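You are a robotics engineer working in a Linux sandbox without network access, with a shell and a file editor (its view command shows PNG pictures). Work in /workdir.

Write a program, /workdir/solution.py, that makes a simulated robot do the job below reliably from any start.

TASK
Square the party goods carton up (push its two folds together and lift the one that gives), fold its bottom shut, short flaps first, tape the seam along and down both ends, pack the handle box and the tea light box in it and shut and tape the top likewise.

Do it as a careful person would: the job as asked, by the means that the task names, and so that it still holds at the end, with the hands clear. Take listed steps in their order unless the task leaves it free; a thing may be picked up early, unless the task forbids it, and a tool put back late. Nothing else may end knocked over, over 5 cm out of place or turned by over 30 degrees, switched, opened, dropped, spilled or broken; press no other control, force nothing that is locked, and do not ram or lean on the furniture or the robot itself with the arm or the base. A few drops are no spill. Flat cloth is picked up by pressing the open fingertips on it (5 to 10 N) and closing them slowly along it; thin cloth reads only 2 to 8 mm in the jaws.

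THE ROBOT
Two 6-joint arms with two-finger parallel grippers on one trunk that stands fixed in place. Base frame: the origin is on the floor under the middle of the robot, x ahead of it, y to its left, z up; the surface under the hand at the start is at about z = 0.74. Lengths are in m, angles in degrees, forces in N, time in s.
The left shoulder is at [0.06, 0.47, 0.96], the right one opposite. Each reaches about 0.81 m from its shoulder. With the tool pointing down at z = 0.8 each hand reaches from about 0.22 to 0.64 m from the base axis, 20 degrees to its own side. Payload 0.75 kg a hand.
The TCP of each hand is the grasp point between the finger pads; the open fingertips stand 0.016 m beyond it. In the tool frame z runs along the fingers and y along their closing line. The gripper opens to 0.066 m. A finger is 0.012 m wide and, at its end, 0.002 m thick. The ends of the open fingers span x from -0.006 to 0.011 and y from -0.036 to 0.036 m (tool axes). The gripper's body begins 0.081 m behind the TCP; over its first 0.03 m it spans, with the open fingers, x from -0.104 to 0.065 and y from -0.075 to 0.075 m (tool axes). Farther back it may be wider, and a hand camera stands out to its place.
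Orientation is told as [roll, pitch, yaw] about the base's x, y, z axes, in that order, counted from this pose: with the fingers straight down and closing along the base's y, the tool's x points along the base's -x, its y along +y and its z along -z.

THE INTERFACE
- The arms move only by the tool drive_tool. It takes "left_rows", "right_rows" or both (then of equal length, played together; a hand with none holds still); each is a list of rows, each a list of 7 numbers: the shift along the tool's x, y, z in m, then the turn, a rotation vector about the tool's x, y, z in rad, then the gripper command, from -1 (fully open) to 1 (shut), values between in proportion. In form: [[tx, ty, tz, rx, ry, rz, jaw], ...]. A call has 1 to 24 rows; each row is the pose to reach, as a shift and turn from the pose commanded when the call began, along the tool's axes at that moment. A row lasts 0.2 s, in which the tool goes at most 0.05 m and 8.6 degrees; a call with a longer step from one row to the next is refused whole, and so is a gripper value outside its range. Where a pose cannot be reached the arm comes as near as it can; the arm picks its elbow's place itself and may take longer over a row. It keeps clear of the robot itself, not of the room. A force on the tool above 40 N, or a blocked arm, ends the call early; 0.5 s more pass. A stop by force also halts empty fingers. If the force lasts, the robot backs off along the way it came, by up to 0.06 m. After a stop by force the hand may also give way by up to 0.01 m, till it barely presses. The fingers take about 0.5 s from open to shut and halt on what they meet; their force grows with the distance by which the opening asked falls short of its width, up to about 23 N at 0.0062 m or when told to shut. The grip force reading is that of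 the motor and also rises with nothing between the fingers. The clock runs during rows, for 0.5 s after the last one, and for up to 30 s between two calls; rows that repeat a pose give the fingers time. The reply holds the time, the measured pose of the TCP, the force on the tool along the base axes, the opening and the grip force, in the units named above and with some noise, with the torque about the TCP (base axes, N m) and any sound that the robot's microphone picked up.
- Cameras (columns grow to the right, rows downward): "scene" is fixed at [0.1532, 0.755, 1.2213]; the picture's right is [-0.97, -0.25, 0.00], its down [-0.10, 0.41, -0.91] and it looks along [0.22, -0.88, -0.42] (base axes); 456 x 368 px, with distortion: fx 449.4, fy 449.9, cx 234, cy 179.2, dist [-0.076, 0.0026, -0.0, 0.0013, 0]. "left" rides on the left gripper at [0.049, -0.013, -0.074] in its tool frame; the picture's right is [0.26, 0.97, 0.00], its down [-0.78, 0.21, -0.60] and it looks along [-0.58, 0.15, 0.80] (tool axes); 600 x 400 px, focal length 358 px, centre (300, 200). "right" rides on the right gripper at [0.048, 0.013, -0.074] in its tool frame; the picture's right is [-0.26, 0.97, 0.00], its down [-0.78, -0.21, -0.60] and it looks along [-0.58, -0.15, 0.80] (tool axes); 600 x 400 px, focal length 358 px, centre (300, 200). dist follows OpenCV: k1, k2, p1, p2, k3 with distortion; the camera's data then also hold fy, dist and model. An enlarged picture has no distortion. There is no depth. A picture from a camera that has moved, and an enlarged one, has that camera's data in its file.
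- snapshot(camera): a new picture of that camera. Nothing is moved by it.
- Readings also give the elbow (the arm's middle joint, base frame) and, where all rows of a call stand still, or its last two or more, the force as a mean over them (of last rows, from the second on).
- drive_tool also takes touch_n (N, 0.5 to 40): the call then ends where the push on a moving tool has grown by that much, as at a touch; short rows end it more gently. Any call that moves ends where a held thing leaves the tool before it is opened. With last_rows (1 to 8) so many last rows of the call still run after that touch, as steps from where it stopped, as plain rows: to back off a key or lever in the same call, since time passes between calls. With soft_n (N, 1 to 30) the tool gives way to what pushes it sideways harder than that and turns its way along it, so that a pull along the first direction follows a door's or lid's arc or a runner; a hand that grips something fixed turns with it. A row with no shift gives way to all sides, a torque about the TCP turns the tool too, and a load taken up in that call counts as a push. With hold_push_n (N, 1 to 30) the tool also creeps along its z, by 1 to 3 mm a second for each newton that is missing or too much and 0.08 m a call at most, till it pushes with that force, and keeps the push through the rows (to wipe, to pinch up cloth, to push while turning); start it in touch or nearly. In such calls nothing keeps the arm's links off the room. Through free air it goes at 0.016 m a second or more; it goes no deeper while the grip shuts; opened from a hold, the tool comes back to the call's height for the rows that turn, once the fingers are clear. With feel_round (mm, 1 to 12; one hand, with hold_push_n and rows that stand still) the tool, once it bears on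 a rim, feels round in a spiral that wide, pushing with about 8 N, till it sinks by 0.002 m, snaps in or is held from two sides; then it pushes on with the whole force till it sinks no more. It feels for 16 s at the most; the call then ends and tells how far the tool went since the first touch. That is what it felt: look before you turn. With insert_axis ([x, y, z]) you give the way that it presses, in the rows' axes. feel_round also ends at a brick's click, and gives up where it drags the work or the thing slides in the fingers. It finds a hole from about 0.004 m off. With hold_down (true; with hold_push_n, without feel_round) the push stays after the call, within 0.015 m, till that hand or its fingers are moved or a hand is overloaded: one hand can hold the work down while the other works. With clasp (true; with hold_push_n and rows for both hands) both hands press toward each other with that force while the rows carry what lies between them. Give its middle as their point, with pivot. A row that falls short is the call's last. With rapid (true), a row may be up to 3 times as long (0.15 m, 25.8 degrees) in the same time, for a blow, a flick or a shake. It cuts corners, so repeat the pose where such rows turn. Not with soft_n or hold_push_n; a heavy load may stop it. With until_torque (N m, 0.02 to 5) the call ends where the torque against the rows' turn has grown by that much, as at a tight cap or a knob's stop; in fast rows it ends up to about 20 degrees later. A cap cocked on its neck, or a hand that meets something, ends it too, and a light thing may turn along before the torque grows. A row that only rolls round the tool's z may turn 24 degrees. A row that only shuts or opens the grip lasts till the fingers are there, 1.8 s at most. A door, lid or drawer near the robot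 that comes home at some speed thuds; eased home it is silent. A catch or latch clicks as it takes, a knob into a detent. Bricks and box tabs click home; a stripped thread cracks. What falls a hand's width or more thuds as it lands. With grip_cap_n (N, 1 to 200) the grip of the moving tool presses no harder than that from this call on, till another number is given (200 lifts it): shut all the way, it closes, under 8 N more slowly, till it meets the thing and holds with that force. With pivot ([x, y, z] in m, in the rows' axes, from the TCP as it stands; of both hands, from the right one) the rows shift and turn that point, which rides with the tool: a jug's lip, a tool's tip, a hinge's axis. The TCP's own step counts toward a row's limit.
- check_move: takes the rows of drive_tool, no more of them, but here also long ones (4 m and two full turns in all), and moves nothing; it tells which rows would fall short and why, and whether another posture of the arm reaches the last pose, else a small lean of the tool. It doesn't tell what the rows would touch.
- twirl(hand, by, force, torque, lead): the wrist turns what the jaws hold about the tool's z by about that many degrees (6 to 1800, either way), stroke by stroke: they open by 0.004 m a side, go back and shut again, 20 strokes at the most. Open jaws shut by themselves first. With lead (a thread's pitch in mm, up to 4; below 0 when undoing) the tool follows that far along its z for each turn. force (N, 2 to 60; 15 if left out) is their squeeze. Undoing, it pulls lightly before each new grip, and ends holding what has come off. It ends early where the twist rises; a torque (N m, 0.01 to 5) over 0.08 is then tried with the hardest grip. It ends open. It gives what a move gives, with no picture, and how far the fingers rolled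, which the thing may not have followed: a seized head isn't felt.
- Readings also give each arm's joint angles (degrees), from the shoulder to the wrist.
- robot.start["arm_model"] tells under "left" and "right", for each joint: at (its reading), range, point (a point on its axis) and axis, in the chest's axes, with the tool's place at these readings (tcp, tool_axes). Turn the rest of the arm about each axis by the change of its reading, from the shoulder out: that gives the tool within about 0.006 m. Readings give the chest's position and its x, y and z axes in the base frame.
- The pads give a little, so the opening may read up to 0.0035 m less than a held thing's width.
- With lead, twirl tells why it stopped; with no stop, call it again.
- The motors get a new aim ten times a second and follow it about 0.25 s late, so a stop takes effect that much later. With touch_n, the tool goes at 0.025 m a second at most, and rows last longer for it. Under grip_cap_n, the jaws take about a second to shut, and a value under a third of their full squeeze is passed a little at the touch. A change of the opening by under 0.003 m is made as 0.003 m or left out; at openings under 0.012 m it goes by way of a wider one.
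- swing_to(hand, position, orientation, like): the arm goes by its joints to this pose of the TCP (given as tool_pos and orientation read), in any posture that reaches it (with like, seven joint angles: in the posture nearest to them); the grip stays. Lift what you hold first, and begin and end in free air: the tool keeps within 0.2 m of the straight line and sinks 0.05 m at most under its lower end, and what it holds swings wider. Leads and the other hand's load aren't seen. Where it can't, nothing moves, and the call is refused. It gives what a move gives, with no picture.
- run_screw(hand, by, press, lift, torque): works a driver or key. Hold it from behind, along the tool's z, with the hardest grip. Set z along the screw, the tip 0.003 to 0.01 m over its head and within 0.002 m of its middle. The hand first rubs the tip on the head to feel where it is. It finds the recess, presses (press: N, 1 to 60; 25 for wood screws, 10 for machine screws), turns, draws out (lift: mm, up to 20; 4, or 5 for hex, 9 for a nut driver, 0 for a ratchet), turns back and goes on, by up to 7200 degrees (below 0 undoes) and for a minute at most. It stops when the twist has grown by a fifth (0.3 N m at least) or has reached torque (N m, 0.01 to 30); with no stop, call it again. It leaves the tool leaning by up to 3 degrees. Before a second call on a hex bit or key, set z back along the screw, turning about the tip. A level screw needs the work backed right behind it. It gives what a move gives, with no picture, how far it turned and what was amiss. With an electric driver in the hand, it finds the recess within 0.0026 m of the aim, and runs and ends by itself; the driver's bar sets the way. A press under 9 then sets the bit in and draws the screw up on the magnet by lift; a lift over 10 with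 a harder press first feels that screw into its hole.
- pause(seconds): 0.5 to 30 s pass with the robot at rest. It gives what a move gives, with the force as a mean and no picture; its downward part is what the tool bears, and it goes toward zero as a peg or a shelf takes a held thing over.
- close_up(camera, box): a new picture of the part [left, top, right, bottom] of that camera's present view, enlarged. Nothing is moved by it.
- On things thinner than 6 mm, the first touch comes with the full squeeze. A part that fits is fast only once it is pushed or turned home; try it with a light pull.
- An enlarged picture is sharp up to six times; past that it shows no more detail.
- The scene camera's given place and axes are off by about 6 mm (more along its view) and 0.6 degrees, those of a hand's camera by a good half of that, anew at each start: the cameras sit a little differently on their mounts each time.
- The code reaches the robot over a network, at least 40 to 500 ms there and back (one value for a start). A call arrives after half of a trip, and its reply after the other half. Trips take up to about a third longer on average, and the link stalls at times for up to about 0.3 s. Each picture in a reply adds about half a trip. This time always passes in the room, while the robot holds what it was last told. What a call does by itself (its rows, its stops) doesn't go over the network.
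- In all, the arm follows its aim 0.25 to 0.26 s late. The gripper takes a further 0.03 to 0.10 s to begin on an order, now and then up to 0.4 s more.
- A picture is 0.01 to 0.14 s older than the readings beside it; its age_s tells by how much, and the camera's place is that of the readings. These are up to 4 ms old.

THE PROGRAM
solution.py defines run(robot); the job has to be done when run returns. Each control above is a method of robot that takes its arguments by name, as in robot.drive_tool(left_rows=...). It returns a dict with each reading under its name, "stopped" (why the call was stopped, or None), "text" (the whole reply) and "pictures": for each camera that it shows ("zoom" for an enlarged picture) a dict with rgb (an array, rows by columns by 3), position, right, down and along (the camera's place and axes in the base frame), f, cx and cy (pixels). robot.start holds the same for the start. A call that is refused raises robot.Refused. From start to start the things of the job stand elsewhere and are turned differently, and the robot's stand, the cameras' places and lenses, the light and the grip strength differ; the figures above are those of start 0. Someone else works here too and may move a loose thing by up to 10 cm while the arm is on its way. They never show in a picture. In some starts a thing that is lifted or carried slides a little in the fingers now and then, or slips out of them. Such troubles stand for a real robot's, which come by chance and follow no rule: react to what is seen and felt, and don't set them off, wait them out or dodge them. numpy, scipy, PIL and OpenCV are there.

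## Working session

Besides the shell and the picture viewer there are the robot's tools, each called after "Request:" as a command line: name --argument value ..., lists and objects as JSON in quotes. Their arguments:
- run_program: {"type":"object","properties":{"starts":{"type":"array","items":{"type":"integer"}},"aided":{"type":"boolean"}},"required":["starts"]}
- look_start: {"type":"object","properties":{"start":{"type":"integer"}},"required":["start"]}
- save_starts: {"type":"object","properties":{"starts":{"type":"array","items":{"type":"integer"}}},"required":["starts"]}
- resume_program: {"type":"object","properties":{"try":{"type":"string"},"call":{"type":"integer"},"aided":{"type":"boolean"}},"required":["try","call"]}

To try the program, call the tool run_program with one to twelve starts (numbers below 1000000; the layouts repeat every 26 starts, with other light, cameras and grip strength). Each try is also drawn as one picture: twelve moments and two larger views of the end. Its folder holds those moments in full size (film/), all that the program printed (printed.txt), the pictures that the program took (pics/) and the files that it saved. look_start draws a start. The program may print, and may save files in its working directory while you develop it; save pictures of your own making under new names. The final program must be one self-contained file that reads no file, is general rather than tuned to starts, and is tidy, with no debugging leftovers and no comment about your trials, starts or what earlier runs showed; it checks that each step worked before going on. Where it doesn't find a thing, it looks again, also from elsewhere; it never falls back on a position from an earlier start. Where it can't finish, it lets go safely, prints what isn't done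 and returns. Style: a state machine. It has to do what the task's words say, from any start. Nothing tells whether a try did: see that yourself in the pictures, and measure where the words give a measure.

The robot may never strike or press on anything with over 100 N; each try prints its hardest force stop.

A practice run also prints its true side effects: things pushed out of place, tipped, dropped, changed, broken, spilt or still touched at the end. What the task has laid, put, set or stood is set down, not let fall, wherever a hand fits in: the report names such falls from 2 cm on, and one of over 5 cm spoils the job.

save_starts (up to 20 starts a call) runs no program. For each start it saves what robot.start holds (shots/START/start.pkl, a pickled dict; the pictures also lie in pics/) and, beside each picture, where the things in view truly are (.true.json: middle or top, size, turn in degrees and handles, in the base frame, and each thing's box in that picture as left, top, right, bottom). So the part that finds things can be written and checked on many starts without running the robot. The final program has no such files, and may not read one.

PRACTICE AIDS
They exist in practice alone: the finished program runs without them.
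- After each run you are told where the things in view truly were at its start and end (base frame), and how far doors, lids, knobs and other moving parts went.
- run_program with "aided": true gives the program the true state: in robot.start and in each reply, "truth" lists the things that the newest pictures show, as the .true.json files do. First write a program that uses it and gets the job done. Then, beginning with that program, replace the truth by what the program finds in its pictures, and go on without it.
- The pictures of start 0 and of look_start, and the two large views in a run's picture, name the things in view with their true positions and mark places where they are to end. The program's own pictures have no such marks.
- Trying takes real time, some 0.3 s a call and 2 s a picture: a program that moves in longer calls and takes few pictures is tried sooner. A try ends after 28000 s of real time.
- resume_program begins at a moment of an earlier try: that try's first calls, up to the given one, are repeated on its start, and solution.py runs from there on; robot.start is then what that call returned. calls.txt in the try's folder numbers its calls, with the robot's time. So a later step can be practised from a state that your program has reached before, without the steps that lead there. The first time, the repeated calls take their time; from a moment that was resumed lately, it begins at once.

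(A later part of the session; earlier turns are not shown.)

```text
truly, at the start (base frame, m): party goods carton middle [0.459, -0.129, 0.742], turned -103.0 degrees; handle box middle [0.396, 0.103, 0.759], turned 93.0 degrees; party goods carton inside top [0.406, -0.117, 0.828], turned -103.0 degrees; tea light box middle [0.515, 0.172, 0.758], turned -24.0 degrees; small bucket middle [0.46, 0.694, 0.794], turned -102.0 degrees; small bucket middle [0.475, 0.862, 0.794], turned -76.0 degrees; party goods carton back bottom flap middle [0.32, -0.272, 0.752], turned to 0.0 degrees (shut 90.0, open 0.0); party goods carton back wall middle [0.421, -0.295, 0.752], turned to 178.0 degrees (shut 90.0, open 0.0); party goods carton right bottom flap middle [0.316, -0.307, 0.745], turned to -0.0 degrees (shut 90.0, open 0.0); party goods carton front bottom flap middle [0.358, -0.106, 0.742], turned to 0.0 degrees (shut 90.0, open 0.0); party goods carton left bottom flap middle [0.369, -0.073, 0.749], turned to 0.0 degrees (shut 90.0, open 0.0); party goods carton left wall middle [0.467, -0.095, 0.749], turned to 2.0 degrees (shut 90.0, open 0.0); party goods carton back top flap middle [0.522, -0.318, 0.752], turned to 0.0 degrees (shut 90.0, open 0.0); party goods carton front top flap middle [0.56, -0.152, 0.742], turned to 0.0 degrees (shut 90.0, open 0.0); party goods carton left top flap middle [0.564, -0.117, 0.749], turned to 0.0 degrees (shut 90.0, open 0.0); small bucket middle [0.465, 1.03, 0.794], turned -86.0 degrees
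truly, at the end (base frame, m): party goods carton middle [0.361, -0.184, 0.802], turned 168.0 degrees; party goods carton right top flap middle [0.302, -0.081, 0.858], turned to 91.3 degrees (shut 90.0, open 0.0); party goods carton back top flap middle [0.386, -0.056, 0.863], turned to 90.3 degrees (shut 90.0, open 0.0); party goods carton front top flap middle [0.37, -0.142, 0.865], turned to 87.9 degrees (shut 90.0, open 0.0); party goods carton right wall middle [0.259, -0.073, 0.802], turned to 89.0 degrees (shut 90.0, open 0.0); party goods carton back wall middle [0.395, -0.014, 0.802], turned to 91.0 degrees (shut 90.0, open 0.0); party goods carton left top flap middle [0.455, -0.116, 0.858], turned to 90.9 degrees (shut 90.0, open 0.0); blue tape gun middle [0.39, -0.548, 0.769], turned 8.0 degrees; party goods carton left wall middle [0.497, -0.125, 0.802], turned to 89.0 degrees (shut 90.0, open 0.0)
truly, parts that move: party goods carton back bottom flap turns from 90 (shut) to 0 (open) degrees: 0 at the start, -5.3 to 90.7 on the way, 90.1 at the end; party goods carton back wall turns from 90 (shut) to 0 (open) degrees: 178 at the start, 45 to 178 on the way, 91 at the end; party goods carton right bottom flap turns from 90 (shut) to 0 (open) degrees: -0 at the start, -0 to 164.4 on the way, 89.7 at the end; party goods carton front bottom flap turns from 90 (shut) to 0 (open) degrees: 0 at the start, -1.5 to 90.5 on the way, 90 at the end; party goods carton left bottom flap turns from 90 (shut) to 0 (open) degrees: 0 at the start, -3.4 to 159.6 on the way, 89.7 at the end; party goods carton left wall turns from 90 (shut) to 0 (open) degrees: 2 at the start, 2 to 135 on the way, 89 at the end; party goods carton back top flap turns from 90 (shut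) to 0 (open) degrees: 0 at the start, -6.8 to 90.3 on the way, 90.3 at the end; party goods carton front top flap turns from 90 (shut) to 0 (open) degrees: 0 at the start, -1.6 to 90.3 on the way, 87.9 at the end
place_blank: stopped in row 6 (left hand): the force on the tool passed its limit at 40 N (the readings are from after the stop)
check_gun_home: the tape gun is not seen
rips {'far': 3, 'top': 10, 'near': 3}
pack handle box -0.005301681318937601 [-0.0079 -0.0324  0.7809]
pack: the tea light box is not seen
pack tea light box -0.001228648351857986 [-0.0104  0.0329  0.7819]
tape_far_end: the roller is not found over the seam
rips {}
take_gun: the tape gun is not seen
take_gun: the tape gun is not seen
take_gun: the tape gun is not seen
END top recover ['tape the top']

start 64: the program ran to its end; ended at 1176 s after 656 calls; force stops 0; side effects: none; picture: runs/134_start64/film.png
truly, at the start (base frame, m): party goods carton middle [0.38, -0.13, 0.742], turned -90.0 degrees; handle box middle [0.262, 0.162, 0.759], turned 89.0 degrees; party goods carton inside top [0.325, -0.13, 0.828], turned -90.0 degrees; tea light box middle [0.448, 0.176, 0.758], turned -83.0 degrees; party goods carton back wall middle [0.38, -0.3, 0.752], turned to 178.0 degrees (shut 90.0, open 0.0); party goods carton back bottom flap middle [0.276, -0.3, 0.752], turned to 0.0 degrees (shut 90.0, open 0.0); party goods carton left wall middle [0.38, -0.095, 0.749], turned to 2.0 degrees (shut 90.0, open 0.0); party goods carton front bottom flap middle [0.276, -0.13, 0.742], turned to 0.0 degrees (shut 90.0, open 0.0); party goods carton left bottom flap middle [0.28, -0.095, 0.749], turned to 0.0 degrees (shut 90.0, open 0.0); party goods carton back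 top flap middle [0.484, -0.3, 0.752], turned to 0.0 degrees (shut 90.0, open 0.0); party goods carton front top flap middle [0.484, -0.13, 0.742], turned to 0.0 degrees (shut 90.0, open 0.0); party goods carton left top flap middle [0.48, -0.095, 0.749], turned to 0.0 degrees (shut 90.0, open 0.0)
truly, at the end (base frame, m): party goods carton middle [0.372, -0.192, 0.802], turned 165.0 degrees; party goods carton back top flap middle [0.402, -0.065, 0.863], turned to 90.4 degrees (shut 90.0, open 0.0); party goods carton back wall middle [0.414, -0.023, 0.802], turned to 91.4 degrees (shut 90.0, open 0.0); party goods carton left top flap middle [0.469, -0.129, 0.858], turned to 91.2 degrees (shut 90.0, open 0.0); party goods carton right top flap middle [0.317, -0.086, 0.857], turned to 93.3 degrees (shut 90.0, open 0.0); party goods carton front top flap middle [0.383, -0.15, 0.863], turned to 90.2 degrees (shut 90.0, open 0.0); party goods carton left wall middle [0.511, -0.139, 0.802], turned to 88.6 degrees (shut 90.0, open 0.0); party goods carton right wall middle [0.275, -0.076, 0.802], turned to 88.6 degrees (shut 90.0, open 0.0)
truly, parts that move: party goods carton back wall turns from 90 (shut) to 0 (open) degrees: 178 at the start, 51.6 to 178 on the way, 91.4 at the end; party goods carton back bottom flap turns from 90 (shut) to 0 (open) degrees: 0 at the start, -13.1 to 90.4 on the way, 90 at the end; party goods carton left wall turns from 90 (shut) to 0 (open) degrees: 2 at the start, 2 to 128.4 on the way, 88.6 at the end; party goods carton front bottom flap turns from 90 (shut) to 0 (open) degrees: 0 at the start, -10.6 to 90.4 on the way, 90 at the end; party goods carton left bottom flap turns from 90 (shut) to 0 (open) degrees: 0 at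 the start, 0 to 162.2 on the way, 89.8 at the end; party goods carton back top flap turns from 90 (shut) to 0 (open) degrees: 0 at the start, -11.7 to 90.4 on the way, 90.4 at the end; party goods carton front top flap turns from 90 (shut) to 0 (open) degrees: 0 at the start, -6.1 to 90.5 on the way, 90.2 at the end; party goods carton left top flap turns from 90 (shut) to 0 (open) degrees: 0 at the start, -1.5 to 149.2 on the way, 91.2 at the end
rips {'far': 3, 'top': 12, 'near': 3}
pack: the handle box is not seen
pack handle box 9.83186810623593e-05 [-0.0101 -0.0325  0.7856]
pack tea light box 0.006971351648141999 [-0.0128  0.0325  0.7902]
rips {'far': 3, 'top': 11, 'near': 4}
END top None []

start 67: the program ran to its end; ended at 1257 s after 763 calls; force stops 0; side effects: none; picture: runs/134_start67/film.png
truly, at the start (base frame, m): handle box middle [0.294, 0.181, 0.759], turned 98.0 degrees; party goods carton inside top [0.244, -0.121, 0.828], turned -70.0 degrees; tea light box middle [0.427, 0.163, 0.758], turned -115.0 degrees; party goods carton back wall middle [0.353, -0.262, 0.752], turned to 178.0 degrees (shut 90.0, open 0.0); party goods carton back top flap middle [0.451, -0.226, 0.752], turned to 0.0 degrees (shut 90.0, open 0.0); party goods carton back bottom flap middle [0.256, -0.297, 0.752], turned to 0.0 degrees (shut 90.0, open 0.0); party goods carton front top flap middle [0.393, -0.067, 0.742], turned to 0.0 degrees (shut 90.0, open 0.0); party goods carton left wall middle [0.283, -0.069, 0.749], turned to 2.0 degrees (shut 90.0, open 0.0); party goods carton left top flap middle [0.377, -0.035, 0.749], turned to 0.0 degrees (shut 90.0, open 0.0); party goods carton front bottom flap middle [0.198, -0.138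, 0.742], turned to 0.0 degrees (shut 90.0, open 0.0); party goods carton left bottom flap middle [0.189, -0.104, 0.749], turned to 0.0 degrees (shut 90.0, open 0.0); carton leaflet middle [0.683, -0.224, 0.873], turned -87.0 degrees; blue tape gun middle [0.351, -0.547, 0.769], turned 4.0 degrees
truly, at the end (base frame, m): party goods carton middle [0.377, -0.187, 0.802], turned 169.0 degrees; party goods carton back top flap middle [0.397, -0.058, 0.863], turned to 90.1 degrees (shut 90.0, open 0.0); party goods carton back wall middle [0.406, -0.016, 0.802], turned to 91.9 degrees (shut 90.0, open 0.0); party goods carton left top flap middle [0.468, -0.118, 0.859], turned to 90.0 degrees (shut 90.0, open 0.0); party goods carton right top flap middle [0.314, -0.085, 0.858], turned to 90.9 degrees (shut 90.0, open 0.0); party goods carton front top flap middle [0.385, -0.145, 0.863], turned to 90.2 degrees (shut 90.0, open 0.0); party goods carton left wall middle [0.511, -0.126, 0.802], turned to 88.1 degrees (shut 90.0, open 0.0); party goods carton right wall middle [0.272, -0.077, 0.802], turned to 88.1 degrees (shut 90.0, open 0.0)
truly, parts that move: party goods carton back wall turns from 90 (shut) to 0 (open) degrees: 178 at the start, 47.4 to 178 on the way, 91.9 at the end; party goods carton back top flap turns from 90 (shut) to 0 (open) degrees: 0 at the start, -6.9 to 90.4 on the way, 90.1 at the end; party goods carton back bottom flap turns from 90 (shut) to 0 (open) degrees: 0 at the start, -6.9 to 90.4 on the way, 90 at the end; party goods carton front top flap turns from 90 (shut) to 0 (open) degrees: 0 at the start, -2 to 90.4 on the way, 90.2 at the end; party goods carton left wall turns from 90 (shut) to 0 (open) degrees: 2 at the start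, 2 to 132.6 on the way, 88.1 at the end; party goods carton left top flap turns from 90 (shut) to 0 (open) degrees: 0 at the start, 0 to 149.2 on the way, 90 at the end; party goods carton front bottom flap turns from 90 (shut) to 0 (open) degrees: 0 at the start, -4.2 to 90.4 on the way, 90 at the end; party goods carton left bottom flap turns from 90 (shut) to 0 (open) degrees: 0 at the start, -1.8 to 162.4 on the way, 89.7 at the end
rips {'far': 4, 'top': 12, 'near': 3}
pack handle box -0.0043016813189376 [-0.0103 -0.0334  0.7839]
pack: the tea light box is not seen
pack tea light box 0.0003713516481420598 [-0.0102  0.0324  0.7828]
tape_far_end: the gun has slipped in the hand
rips {'far': 4, 'top': 0}
rips {'far': 8, 'top': 11, 'near': 4}
END top None []

start 69: the program ran to its end; ended at 1058 s after 626 calls; force stops 0; side effects: none; picture: runs/134_start69/film.png
truly, at the start (base frame, m): party goods carton middle [0.404, -0.048, 0.742], turned -80.0 degrees; handle box middle [0.32, 0.164, 0.759], turned 39.0 degrees; party goods carton inside top [0.35, -0.057, 0.828], turned -80.0 degrees; tea light box middle [0.522, 0.239, 0.758], turned -4.0 degrees; party goods carton left bottom flap middle [0.3, -0.03, 0.749], turned to 0.0 degrees (shut 90.0, open 0.0); party goods carton front bottom flap middle [0.302, -0.065, 0.742], turned to 0.0 degrees (shut 90.0, open 0.0); party goods carton left wall middle [0.398, -0.014, 0.749], turned to 2.0 degrees (shut 90.0, open 0.0); party goods carton back bottom flap middle [0.33, -0.233, 0.752], turned to 0.0 degrees (shut 90.0, open 0.0); party goods carton left top flap middle [0.497, 0.003, 0.749], turned to 0.0 degrees (shut 90.0, open 0.0); party goods carton back wall middle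 [0.433, -0.216, 0.752], turned to 178.0 degrees (shut 90.0, open 0.0); party goods carton front top flap middle [0.507, -0.031, 0.742], turned to 0.0 degrees (shut 90.0, open 0.0); party goods carton back top flap middle [0.535, -0.198, 0.752], turned to 0.0 degrees (shut 90.0, open 0.0)
truly, at the end (base frame, m): party goods carton middle [0.388, -0.193, 0.802], turned 167.0 degrees; party goods carton back top flap middle [0.414, -0.065, 0.863], turned to 90.2 degrees (shut 90.0, open 0.0); party goods carton back wall middle [0.424, -0.023, 0.802], turned to 91.5 degrees (shut 90.0, open 0.0); party goods carton left top flap middle [0.482, -0.127, 0.859], turned to 90.0 degrees (shut 90.0, open 0.0); party goods carton right top flap middle [0.33, -0.089, 0.858], turned to 91.3 degrees (shut 90.0, open 0.0); party goods carton front top flap middle [0.398, -0.151, 0.863], turned to 90.2 degrees (shut 90.0, open 0.0); party goods carton left wall middle [0.524, -0.136, 0.802], turned to 88.5 degrees (shut 90.0, open 0.0); party goods carton right wall middle [0.287, -0.08, 0.802], turned to 88.5 degrees (shut 90.0, open 0.0); blue tape gun middle [0.41, -0.486, 0.769], turned 12.0 degrees; carton leaflet middle [0.764, -0.135, 0.873], turned -90.0 degrees
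truly, parts that move: party goods carton left bottom flap turns from 90 (shut) to 0 (open) degrees: 0 at the start, -0.7 to 163.2 on the way, 89.8 at the end; party goods carton front bottom flap turns from 90 (shut) to 0 (open) degrees: 0 at the start, -3.5 to 90.5 on the way, 90 at the end; party goods carton left wall turns from 90 (shut) to 0 (open) degrees: 2 at the start, 2 to 133.2 on the way, 88.5 at the end; party goods carton back bottom flap turns from 90 (shut) to 0 (open) degrees: 0 at the start, -3.5 to 90.4 on the way, 90 at the end; party goods carton left top flap turns from 90 (shut) to 0 (open) degrees: 0 at the start, 0 to 148.6 on the way, 90 at the end; party goods carton back wall turns from 90 (shut) to 0 (open) degrees: 178 at the start, 46.8 to 178 on the way, 91.5 at the end; party goods carton front top flap turns from 90 (shut) to 0 (open) degrees: 0 at the start, -5.2 to 90.4 on the way, 90.2 at the end; party goods carton back top flap turns from 90 (shut) to 0 (open) degrees: 0 at the start, -3.9 to 90.3 on the way, 90.2 at the end
rips {'far': 3, 'top': 11, 'near': 3}
pack handle box -0.0020016813189376315 [-0.0093 -0.0343  0.7852]
pack tea light box 7.135164814209283e-05 [-0.0117  0.0327  0.7798]
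rips {'far': 3, 'top': 11, 'near': 4}
END top None []
```

```bash
cd /workdir; for s in 55 56 58 54 63; do echo "--- $s"; grep "drag" runs/134_start$s/trace.txt | cut -c1-135 | head -${N:-13}; done; grep "lying" runs/134_start{55,58}/log.txt | cut -c1-130
```

```text
--- 55
[81] drag:970 r (456 -317 865) d(-6 -1 -6) F(-6 -3 2) w0   
[82] drag:971 r (460 -316 764) d(-2 -0 -2) F(1 0 3) w0   
[83] drag:974 r (457 -318 753) d(2 1 11) F(-9 -4 27) w0   
[84] drag:975 r (346 -175 753) d(18 -6 10) F(2 -7 22) w0   
[85] drag:976 r (328 -169 758) d(-4 -5 -13) F(4 4 -6) w0   
[86] drag:977 r (328 -170 855) d(-4 -6 -16) F(1 1 -6) w0   
[91] drag:970 l (372 -13 862) d(-2 5 -9) F(-8 12 -0) w14 r (310 -280 871) d(-1 -0 -0) F(0 -1 4) w0   
[92] drag:971 l (373 -14 762) d(-1 3 -4) F(1 -2 3) w0 r (310 -280 766) d(-1 -1 -0) F(2 -0 3) w0   
[93] drag:974 l (372 -12 749) d(2 -1 14) F(-8 12 23) w0 r (308 -282 753) d(1 1 7) F(-6 -6 30) w0   
[94] drag:975 l (372 -12 751) d(26 1 16) F(-6 10 2) w0 r (311 -283 753) d(-34 10 8) F(3 3 -0) w0 stopped in row 4 (right hand): the for
[106] drag:970 l (373 -15 861) d(-2 4 -10) F(-8 10 -0) w11 r (314 -283 870) d(-1 -1 -1) F(1 0 4) w0   
[107] drag:971 l (374 -17 762) d(-0 2 -4) F(2 -2 3) w0 r (315 -283 766) d(0 -1 -0) F(1 -0 4) w0   
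[108] drag:974 l (373 -14 749) d(3 -2 14) F(-7 12 22) w0 r (312 -285 753) d(2 -0 7) F(-7 -6 32) w0   
--- 56
[56] drag:970 l (450 -35 861) d(1 2 -10) F(-6 7 1) w0 r (346 -285 876) d(5 -0 5) F(2 0 4) w0   
[57] drag:971 l (455 -32 764) d(6 5 -2) F(1 -2 2) w0 r (346 -284 773) d(5 0 7) F(2 -0 3) w0   
[58] drag:974 l (454 -29 749) d(17 -7 38) F(2 -2 1) w0 r (343 -285 754) d(6 2 9) F(0 -0 5) w0 stopped in row 6 (left hand): the force o
[70] drag:970 l (448 -29 860) d(-1 8 -11) F(-8 10 0) w14 r (344 -283 870) d(1 2 -1) F(1 1 4) w0   
[71] drag:971 l (450 -32 761) d(1 5 -5) F(-2 2 3) w0 r (341 -285 766) d(-1 -0 -0) F(2 1 4) w0   
[72] drag:974 l (449 -32 748) d(13 -11 38) F(-0 -0 2) w0 r (340 -287 754) d(2 1 9) F(-1 -1 8) w0 stopped in row 6 (left hand): the forc
[84] drag:970 l (443 -37 862) d(-3 6 -9) F(-8 10 -0) w10 r (336 -291 868) d(-2 -1 -3) F(1 0 3) w0   
[85] drag:971 l (445 -37 760) d(-2 6 -6) F(-2 2 4) w0 r (336 -290 766) d(-2 -0 0) F(0 1 3) w0   
[86] drag:974 l (448 -37 748) d(13 -10 38) F(-9 13 32) w0 r (334 -291 753) d(0 2 7) F(-11 -6 38) w0   
[87] drag:975 l (448 -36 752) d(107 -47 32) F(-7 10 3) w0 r (336 -290 754) d(-9 -12 9) F(1 -0 -0) w0 stopped in row 3 (right hand): the
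[99] drag:970 l (448 -31 859) d(-5 4 -12) F(-6 8 0) w10 r (345 -283 871) d(1 -0 0) F(0 0 3) w0   
[100] drag:971 l (449 -31 761) d(-4 4 -5) F(1 -2 3) w0 r (342 -283 765) d(-1 -0 -1) F(2 0 3) w0   
[101] drag:974 l (450 -30 749) d(10 -10 39) F(3 -4 -2) w4 r (340 -285 755) d(1 0 9) F(2 0 1) w0 stopped in row 6 (left hand): the force
--- 58
[82] drag:970 l (376 12 863) d(-6 2 -8) F(-4 5 2) w0 r (269 -235 871) d(-1 1 0) F(0 -1 3) w0   
[83] drag:971 l (379 11 761) d(-2 1 -5) F(1 -0 3) w0 r (268 -237 763) d(-2 -1 -3) F(-0 1 3) w0   
[84] drag:974 l (378 13 750) d(2 -3 15) F(-10 14 24) w0 r (268 -239 754) d(1 1 7) F(-8 -7 35) w0   
[85] drag:975 l (379 14 755) d(22 -99 14) F(-7 10 3) w0 r (269 -239 752) d(-89 -71 10) F(5 4 -1) w0 stopped in row 3 (right hand): the 
[97] drag:970 l (383 7 862) d(1 3 -9) F(-1 2 1) w0 r (266 -241 870) d(-3 1 -1) F(-0 1 3) w0   
[98] drag:971 l (382 7 765) d(-0 3 -1) F(1 -1 3) w0 r (268 -244 765) d(-1 -3 -1) F(1 1 3) w0   
[99] drag:974 l (381 9 751) d(3 -1 15) F(-3 5 22) w0 r (267 -246 753) d(1 -1 7) F(-8 -8 35) w0   
[100] drag:975 l (381 9 755) d(28 -103 15) F(-7 10 2) w0 r (268 -245 752) d(-85 -78 10) F(4 4 -2) w10 stopped in row 3 (right hand): th
[113] drag:970 l (387 6 862) d(-2 4 -9) F(-3 4 1) w6 r (254 -234 869) d(-1 -1 -2) F(1 0 3) w0   
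[114] drag:971 l (386 4 762) d(-3 2 -4) F(0 -0 3) w0 r (254 -234 767) d(-1 -1 1) F(1 0 4) w0   
[115] drag:974 l (385 5 751) d(1 -4 16) F(-2 3 23) w0 r (253 -235 754) d(1 1 7) F(-9 -10 32) w0   
[116] drag:975 l (386 6 755) d(32 -107 15) F(-8 11 2) w0 r (255 -235 752) d(-99 -67 10) F(4 4 -1) w0 stopped in row 3 (right hand): the
[128] drag:970 l (388 8 861) d(-2 5 -10) F(-7 12 0) w11 r (254 -232 872) d(0 -1 1) F(1 0 4) w0   
--- 54
[71] drag:970 r (408 -319 869) d(-2 -1 -2) F(-0 -0 2) w0   
[72] drag:971 r (410 -317 764) d(0 -0 -2) F(2 0 3) w0   
[73] drag:974 r (407 -319 753) d(3 0 10) F(-7 -3 37) w0   
[74] drag:975 r (408 -317 754) d(39 -133 12) F(2 2 2) w0 stopped in row 4 (right hand): the force on the tool passed its limit at 44 N 
[86] drag:970 r (412 -316 869) d(0 2 -2) F(1 0 4) w0   
[87] drag:971 r (410 -318 765) d(-2 0 -1) F(-1 -1 2) w0   
[88] drag:974 r (408 -319 753) d(2 2 10) F(-5 -3 32) w0   
[89] drag:975 r (385 -196 754) d(16 -12 12) F(-3 -12 25) w0   
[90] drag:976 r (366 -185 756) d(-7 -6 -15) F(3 3 -6) w0   
[91] drag:977 r (367 -185 855) d(-6 -6 -16) F(1 1 -6) w0   
[96] drag:970 l (337 -32 862) d(-4 5 -9) F(-7 12 -0) w0 r (398 -300 869) d(-1 -0 -2) F(-1 1 3) w0   
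[97] drag:971 l (339 -35 763) d(-2 2 -3) F(0 -2 3) w0 r (399 -300 765) d(-1 -0 -1) F(1 1 3) w0   
[98] drag:974 l (338 -32 750) d(1 -3 16) F(-3 4 24) w0 r (396 -302 753) d(2 0 9) F(-10 -6 31) w0   
--- 63
[69] drag:970 l (431 -49 859) d(-3 6 -12) F(-1 1 1) w10 r (378 -317 873) d(4 0 2) F(0 0 4) w0   
[70] drag:971 l (435 -51 760) d(1 3 -6) F(2 -1 3) w0 r (377 -315 771) d(4 2 5) F(2 1 3) w0   
[71] drag:974 l (433 -49 746) d(11 -11 36) F(5 -6 1) w4 r (373 -317 754) d(4 3 8) F(0 -0 4) w0 stopped in row 6 (left hand): the force 
[84] drag:970 l (436 -53 859) d(-3 4 -12) F(-8 11 1) w0 r (377 -320 868) d(-0 0 -3) F(2 -0 4) w0   
[85] drag:971 l (439 -54 757) d(-0 3 -9) F(-0 -1 2) w0 r (376 -324 766) d(-1 -3 0) F(2 1 3) w0   
[86] drag:974 l (437 -51 745) d(10 -10 36) F(-12 17 31) w0 r (374 -323 753) d(2 -1 8) F(-6 -4 25) w0   
[87] drag:975 l (351 35 746) d(11 -18 22) F(8 -13 16) w0 r (359 -244 754) d(14 -9 9) F(-0 -10 24) w0   
[88] drag:976 l (345 44 753) d(-5 6 -18) F(5 -8 -5) w0 r (343 -237 759) d(-7 -6 -12) F(1 1 -5) w0   
[89] drag:977 l (345 45 850) d(-5 7 -21) F(-0 0 -5) w0 r (345 -237 859) d(-5 -6 -12) F(0 0 -6) w0   
runs/134_start55/log.txt:   [80] lying (520 -242 77.1)err(-10 -2 0.1) open 1  sup 0.95
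runs/134_start55/log.txt:   [90] lying (396 -95 76.5)err(-10 -1 0.5) open 2  sup 0.97
runs/134_start55/log.txt:   [105] lying (398 -96 77.2)err(-9 -2 0.2) open 2  sup 0.97
runs/134_start55/log.txt:   [120] lying (399 -97 77.6)err(-9 -1 0.6) open 2  sup 0.96
runs/134_start55/log.txt:   [135] lying (400 -97 78.0)err(-10 -1 0.0) open 2  sup 0.95
runs/134_start55/log.txt:   [150] lying (401 -98 78.7)err(-10 -2 -0.3) open 2  sup 0.95
runs/134_start55/log.txt:   [165] lying (402 -98 79.3)err(-9 -2 0.3) open 2  sup 0.93
runs/134_start58/log.txt:   [81] lying (378 -65 65.7)err(-8 1 1.7) open 2 lw=2 sup 0.92
runs/134_start58/log.txt:   [96] lying (382 -73 65.3)err(-5 -7 1.3) open 1  sup 0.95
runs/134_start58/log.txt:   [112] lying (382 -74 60.3)err(-6 -7 1.3) open 1  sup 0.97
runs/134_start58/log.txt:   [127] lying (383 -74 59.9)err(-6 -7 0.9) open 1  sup 0.96
runs/134_start58/log.txt:   [143] lying (379 -73 54.0)err(-9 -8 1.0) open 1  sup 0.94
```

```bash
cd /workdir && sed -n 8,22p runs/134_start57/log.txt | cut -c1-260; grep -A3 "park tea" runs/134_start5[45]/log.txt | cut -c18-290 | sed 's/np.float64//g'; sed -n 1,30p runs/134_start58/log.txt | cut -c1-240| sed 's/np.float64//g'
```

```text
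== [24] bottom make_room t=40
   [28] boxes h(358 230 4.0)err(-4 17 0.0) t(519 67 -23.7)err(-8 9 0.3) sup 0.83 0.94
park tea light box Place(x=np.float64(0.5191157532452251), y=np.float64(0.06720452344204052), yaw=np.float64(-23.682906461220146)) Grasp(flip=0, pitch=10, roll=0, skew=0, offset=0) Place(x=0.55, y=0.215, yaw=0)
   [32] box_below t(529 54 -26.7)err(2 -4 -2.7) sup 0.96 0.96
   [38] box_below t(530 55 -26.6)err(3 -3 -2.6) sup 0.96 0.96
   [43] box_below t(543 56 -27.9)err(16 -2 -3.9) sup 0.84 0.71
   !! ('the tea light box has moved out of reach',) [('make_room', 1845), ('park', 1863), ('pick', 1342)]
make_room: the tea light box has moved out of reach
== [43] bottom recover t=63
   left [0.5309 0.0559 0.8072] [42.1, 64.3, 0.0, 31.8, -2.4, 74.6, 16.0] [-8.2, 7.4, 1.2] 0.0659
   right [ 0.3414 -0.1605  1.0864] [43.9, 3.4, 0.0, 81.9, 8.1, 82.7, -36.3] [-0.7, -1.3, 0.6] 0.0659
== [50] bottom make_room t=74
   [54] boxes h(357 230 4.0)err(-5 17 0.0) t(519 67 -23.7)err(-8 9 0.3) sup 0.84 0.94
park tea light box Place(x=np.float64(0.5186561605964495), y=np.float64(0.0670732056725036), yaw=np.float64(-23.651034681749408)) Grasp(flip=0, pitch=10, roll=0, skew=0, offset=0) Place(x=0.55, y=0.215, yaw=0)
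   [58] box_below t(529 55 -26.6)err(2 -3 -2.6) sup 0.96 0.95
log.txt:park tea light box Place(x=(0.5005889996771928), y=(0.040443110040677105), yaw=(-47.76321458727093)) Grasp(flip=0, pitch=10, roll=0, skew=0, offset=0) Place(x=0.55, y=(0.21842006911602657), yaw=0)
log.txt-   [32] box_below t(498 32 -46.1)err(-2 -9 2.9) sup 0.96 0.96
log.txt-   [35] box_below t(543 -9 -44.6)err(0 -4 3.4) sup 0.98 0.55
log.txt-   !! ('the tea light box has moved out of reach',) [('make_room', 1845), ('park', 1863), ('pick', 1342)]

log.txt:park tea light box Place(x=(0.5423765288947323), y=(-0.007563035199499968), yaw=(-47.431316646976775)) Grasp(flip=0, pitch=40, roll=0, skew=0, offset=0) Place(x=0.55, y=(0.21842006911602657), yaw=0)
log.txt-   [50] box_below t(544 -10 -44.3)err(1 -5 3.7) sup 0.95 0.95
log.txt-   [53] box_below t(545 -12 -43.9)err(2 -7 4.1) sup 0.97 0.96
log.txt-== [62] bottom make_room t=99

log.txt:park tea light box Place(x=(0.5311060211962811), y=(0.03706257083231212), yaw=(-1.054990371335593)) Grasp(flip=0, pitch=30, roll=0, skew=0, offset=0) Place(x=0.55, y=0.215, yaw=0)
log.txt-   [37] box_below t(529 32 -1.9)err(-4 -5 -0.9) sup 0.95 0.95
log.txt-   [40] box_below t(499 -23 -1.7)err(-2 -1 -2.7) sup 0.65 0.00
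log.txt-   !! ('the tea light box has moved out of reach',) [('make_room', 1845), ('park', 1863), ('pick', 1342)]

log.txt:park tea light box Place(x=(0.500939217425219), y=(-0.02250123329436515), yaw=(1.305642884321816)) Grasp(flip=0, pitch=30, roll=-10, skew=0, offset=-0.02) Place(x=0.55, y=0.215, yaw=0)
log.txt-   [55] box_below t(500 -29 0.4)err(-1 -7 -0.6) sup 0.97 0.97
log.txt-   [61] box_below t(500 -25 0.8)err(-1 -3 -0.2) sup 0.96 0.97
log.txt-== [72] bottom make_room t=111
== [0] bottom survey t=0
   [3] gun (524 -466 -0.4)err(-3 1 -0.4) sup 0.73
== [3] bottom make_room t=3
   [7] boxes h(270 330 61.2)err(4 -7 -0.8) t(415 269 -61.5)err(6 -10 -0.5) sup 0.69 0.98
park handle box Place(x=(0.2695913634319836), y=(0.3297982295320649), yaw=(61.237631234046745)) Grasp(flip=180, pitch=10, roll=0, skew=0, offset=0) Place(x=0.55, y=(0.342069230392251), yaw=0)
   [11] box_below h(268 329 64.2)err(2 -8 2.2) sup 0.95 0.95
   [14] box_below h(267 332 64.9)err(1 -5 2.9) sup 0.97 0.97
   !! ('stopped in row 7 (left hand): the held thing left the tool',) [('make_room', 1845), ('park', 1863), ('pick', 1353), ('drive', 315)]
make_room: stopped in row 7 (left hand): the held thing left the tool
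== [19] bottom recover t=27
   left [0.2642 0.3411 0.8606] [24.0, -6.5, 0.0, 140.3, 13.5, 47.8, -100.4] [0.9, -0.5, -0.9] 0.0344
   right [ 0.3406 -0.1614  1.0878] [43.6, 2.9, 0.0, 82.5, 8.7, 82.3, -36.6] [0.9, 0.8, 0.2] 0.066
   !! ('the handle box is not in the hand',) [('recover', 2081), ('free_hands', 2070), ('set_down', 1385), ('put', 1372), ('check_grip', 1361)]
recover: the handle box is not in the hand
== [21] bottom recover t=30
   left [0.2702 0.331  0.7957] [25.7, 6.7, 0.0, 142.7, 19.4, 31.2, -105.9] [0.8, 0.4, 6.7] 0.0
   right [ 0.3406 -0.1614  1.0877] [43.6, 2.9, 0.0, 82.5, 8.7, 82.3, -36.6] [0.2, 0.8, 0.8] 0.066
== [28] bottom make_room t=40
   [32] boxes h(262 339 58.4)err(3 -12 -1.6) t(415 269 -61.6)err(6 -10 -0.6) sup 0.64 0.98
park handle box Place(x=(0.2618552393341908), y=(0.3392091564519032), yaw=(58.430370315820916)) Grasp(flip=180, pitch=10, roll=0, skew=0, offset=0) Place(x=0.55, y=(0.342069230392251), yaw=0)
   [37] box_below h(259 342 61.9)err(0 -9 1.9) sup 0.95 0.95
   [39] box_below h(260 346 62.8)err(1 -5 2.8) sup 0.97 0.97
== [48] bottom make_room t=69
   [52] boxes h(548 339 -1.7)err(-5 -5 0.3) t(414 270 -61.6)err(5 -9 -0.6) sup 0.98 0.98
park tea light box Place(x=(0.4142690251414423), y=(0.2697827416973562), yaw=(-61.59806102945912)) Grasp(flip=0, pitch=10, roll=0, skew=0, offset=0) Place(x=0.365, y=(0.342069230392251), yaw=0)
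   [59] box_below t(410 275 -58.8)err(1 -4 2.2) sup 0.96 0.96
   [63] box_below t(412 276 -58.6)err(3 -3 2.4) sup 0.97 0.97
== [73] bottom make_room t=105
   [77] boxes h(548 339 -1.8)err(-5 -5 0.2) t(365 335 -2.4)err(7 -6 0.6) sup 0.98 0.95
== [77] bottom place_blank t=108
```

```bash
cd /workdir && sed -n '/crease_short_flaps t/,$p' runs/134_start54/log.txt | grep -v "^   \(left\|right\)" | cut -c1-200 | head -40; sed -n '/break_creases/p' runs/134_start54/trace.txt | tail -n +15 | head -36 | cut -c1-170; grep -n "^SHORT_FLAPS\|^LONG_FLAPS\|^Flaps" src/c_hands.py
```

```text
== [176] bottom crease_short_flaps t=284
== [186] bottom check_short_flaps t=308
      sunk [np.float32(2.62), np.float32(3.43)]
   [190] short_flaps (395 -35 89.3) True | lbf=104 lw=88 rbf=105 sup 0.82 0.80
== [190] bottom turn_for_taping t=313
   [194] standing (395 -35 89.3) skew -2 short [106.  91.] long [ 1. -2.] | lbf=104 lw=88 rbf=105 sup 0.78
flap 0.0025
== [201] bottom turn_for_taping t=333
   [205] standing (353 -137 167.4)err(2 1 1.4) skew -3 short [109. 100.] long [ 0. -0.] | lbf=94 lw=88 rbf=92 sup 0.80
flap 0.0028
flap 0.0025
flap held back 0.02
   !! ('stopped in row 4 (left hand): the held thing left the tool',) [('turn_for_taping', 1958), ('break_creases', 1911), ('break_creases', 1171), ('drive', 315)]
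turn_for_taping: stopped in row 4 (left hand): the held thing left the tool
== [222] bottom recover t=363
== [228] bottom turn_for_taping t=374
   [232] standing (352 -146 169.0)err(-2 2 0.0) skew -2 short [ 79. 107.] long [29. 12.] | bbf=12 fbf=28 lbf=94 lw=88 rbf=92 sup 0.82
flap 0.003
flap 0.0
   !! ('the flap is not between the fingers',) [('turn_for_taping', 1958), ('break_creases', 1911), ('break_creases', 1164), ('check_pinch', 1177)]
turn_for_taping: the flap is not between the fingers
== [239] bottom recover t=389
== [245] bottom turn_for_taping t=399
   [249] standing (348 -139 167.6)err(-5 3 0.6) skew -2 short [81. 98.] long [30. 12.] | bbf=8 fbf=30 lbf=94 lw=88 sup 0.82
flap held back 0.014
   !! ('stopped in row 4 (left hand): the held thing left the tool',) [('turn_for_taping', 1958), ('break_creases', 1911), ('break_creases', 1171), ('drive', 315)]
turn_for_taping: stopped in row 4 (left hand): the held thing left the tool
== [267] bottom recover t=429
== [273] bottom turn_for_taping t=440
   [277] standing (340 -145 159.2)err(-4 1 1.2) skew -1 short [82. 98.] long [31. 14.] | bbf=12 fbf=31 lbf=94 lw=88 rbf=92 sup 0.80
flap 0.0
   !! ('the flap is not between the fingers',) [('turn_for_taping', 1954), ('steer_to', 1946), ('steer', 1133), ('check_pinch', 1177)]
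turn_for_taping: the flap is not between the fingers
== [281] bottom recover t=451
== [285] bottom turn_for_taping t=457
   [289] standing (338 -143 159.6)err(-6 3 1.6) skew 1 short [85. 82.] long [33. 13.] | bbf=12 fbf=33 lbf=94 lw=88 rbf=92 sup 0.74
flap 0.0
   !! ('the flap is not between the fingers',) [('turn_for_taping', 1954), ('steer_to', 1946), ('steer', 1133), ('check_pinch', 1177)]
turn_for_taping: the flap is not between the fingers
== [293] bottom recover t=469
[169] break_creases:1168 l (408 22 989) d(6 5 -6) F(4 -4 11) w30 r (416 -113 989) d(8 -8 -2) F(5 1 10) w31   
[170] break_creases:1168 l (413 21 989) d(10 8 0) F(3 0 11) w32 r (420 -112 989) d(12 -11 5) F(2 -3 16) w32   
[171] break_creases:1168 l (417 18 987) d(15 8 4) F(6 -3 13) w33 r (425 -114 991) d(17 -16 14) F(0 -7 23) w32   
[172] break_creases:1171 l (403 29 1042) d(1 -1 -23) F(-1 0 -5) w26 r (406 -116 1040) d(-1 1 -21) F(2 2 -3) w26   
[206] break_creases:1159 l (342 -44 1058) d(-1 2 -10) F(-5 10 -4) w66 r (303 -216 1067) d(-2 -1 -1) F(0 1 3) w66   
[207] break_creases:1160 l (343 -45 1067) d(-0 2 -11) F(-6 12 -7) w66 r (304 -216 1064) d(-3 -2 -4) F(-2 -2 1) w66   
[208] break_creases:1160 l (342 -46 1067) d(-0 2 -11) F(-5 13 -7) w66 r (304 -216 1065) d(-3 -2 -6) F(-2 -4 -3) w66   
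[209] break_creases:1160 l (342 -46 1068) d(-0 2 -10) F(-6 11 -6) w66 r (305 -215 1068) d(-2 -1 -6) F(-2 -3 -4) w66   
[210] break_creases:1161 l (340 -47 1012) d(-2 0 -6) F(2 -3 4) w66 r (308 -215 1012) d(-0 -1 -2) F(0 -0 3) w66   
[211] break_creases:1162 l (340 -47 1008) d(-2 1 -9) F(-5 11 0) w3 r (308 -214 1011) d(0 -1 -3) F(0 2 5) w2   
[212] break_creases:1165 l (350 -39 1008) d(-5 -3 -12) F(5 -14 8) w2 r (318 -205 1011) d(-1 -4 -5) F(-4 -6 -1) w3   
[213] break_creases:1168 l (354 -45 1008) d(1 3 -10) F(1 0 2) w12 r (320 -193 1009) d(-2 -4 -6) F(-3 -6 -0) w12   
[214] break_creases:1168 l (358 -51 1005) d(7 5 -13) F(5 -10 7) w17 r (324 -184 1009) d(0 -4 -5) F(0 -2 3) w17   
[215] break_creases:1168 l (358 -55 1003) d(10 8 -14) F(2 2 3) w21 r (326 -177 1008) d(1 -5 -5) F(-1 -3 6) w21   
[216] break_creases:1168 l (360 -62 1003) d(13 9 -13) F(2 2 5) w25 r (330 -171 1006) d(3 -6 -5) F(0 -1 5) w23   
[217] break_creases:1168 l (360 -69 1003) d(15 9 -10) F(4 -2 8) w25 r (333 -165 1003) d(4 -6 -6) F(3 -2 6) w27   
[218] break_creases:1168 l (358 -76 1002) d(14 8 -8) F(4 -2 7) w29 r (335 -159 1000) d(4 -7 -6) F(1 -1 5) w28   
[219] break_creases:1168 l (361 -79 1001) d(18 10 -5) F(1 5 6) w31 r (336 -154 994) d(5 -7 -8) F(2 0 3) w32   
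[220] break_creases:1168 l (360 -83 1003) d(18 10 1) F(3 0 13) w33 r (337 -150 990) d(5 -7 -9) F(2 -0 4) w32   
[221] break_creases:1168 l (359 -88 1005) d(18 9 8) F(2 2 15) w33 r (337 -144 986) d(3 -5 -7) F(3 2 5) w31   
[222] break_creases:1171 l (345 -86 1031) d(1 -2 -39) F(2 -5 3) w28 r (329 -151 1034) d(-1 1 -32) F(0 0 0) w28 stopped in row 4 (left hand): the held thing left the tool;
[233] break_creases:1159 l (338 -53 1058) d(-1 2 -10) F(-5 12 -4) w66 r (305 -227 1066) d(-1 -1 -2) F(-0 0 4) w66   
[234] break_creases:1160 l (340 -56 1068) d(-0 1 -9) F(-6 14 -6) w66 r (306 -226 1064) d(-1 -2 -6) F(-2 -4 -2) w66   
[235] break_creases:1160 l (340 -56 1063) d(1 -0 -13) F(5 -8 5) w66 r (306 -226 1066) d(-1 -3 -7) F(-2 -3 -4) w66   
[236] break_creases:1160 l (339 -55 1062) d(1 -1 -18) F(1 -1 -1) w66 r (305 -225 1068) d(-2 -2 -7) F(-3 -4 -4) w66   
[237] break_creases:1160 l (339 -54 1068) d(1 -0 -17) F(-4 9 -6) w66 r (305 -225 1068) d(-2 -2 -6) F(-4 -4 -2) w66   
[238] break_creases:1161 l (338 -53 1020) d(-0 0 -5) F(-1 5 0) w66 r (306 -224 1011) d(-1 -1 -3) F(0 -0 4) w66   
[239] break_creases:1162 l (337 -52 1018) d(-1 1 -7) F(-5 12 -0) w3 r (307 -224 1010) d(-1 -1 -4) F(0 0 3) w0   
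[250] break_creases:1159 l (337 -45 1058) d(-0 3 -9) F(-6 11 -4) w66 r (300 -219 1063) d(-0 -2 -4) F(0 -1 2) w66   
[251] break_creases:1160 l (338 -50 1067) d(0 1 -9) F(-6 14 -6) w66 r (299 -220 1064) d(-1 -3 -8) F(-2 -4 -4) w66   
[252] break_creases:1160 l (338 -50 1066) d(1 -0 -11) F(4 -7 5) w66 r (301 -217 1068) d(-0 -3 -7) F(-2 -6 -3) w66   
[253] break_creases:1160 l (338 -49 1061) d(1 -2 -17) F(5 -13 6) w66 r (300 -216 1068) d(-1 -2 -6) F(-2 -3 -3) w66   
[254] break_creases:1160 l (337 -47 1066) d(0 -1 -18) F(-2 5 -6) w66 r (300 -216 1068) d(-1 -0 -6) F(-2 -2 -2) w66   
[255] break_creases:1161 l (335 -46 1019) d(-1 -0 -5) F(-0 -0 2) w66 r (301 -217 1011) d(-0 -1 -2) F(1 1 2) w66   
[256] break_creases:1162 l (335 -47 1016) d(-2 -1 -8) F(4 -8 8) w3 r (300 -217 1011) d(-0 -1 -2) F(-0 -1 2) w0   
[257] break_creases:1165 l (350 -36 1015) d(-4 -5 -11) F(4 -12 9) w3 r (314 -204 1010) d(-2 -2 -6) F(-3 -5 -2) w0   
20:Flaps = namedtuple("Flaps", "wall hinge lift nearer tilt leans bend")
21:SHORT_FLAPS = Flaps(0, HALF_LENGTH - BOARD / 2, 0, -0.01, 15, (0, 24), 72)
22:LONG_FLAPS = Flaps(-90, HALF_WIDTH - BOARD / 2, BOARD, 0.03, 25, (6, 33), 60)
```

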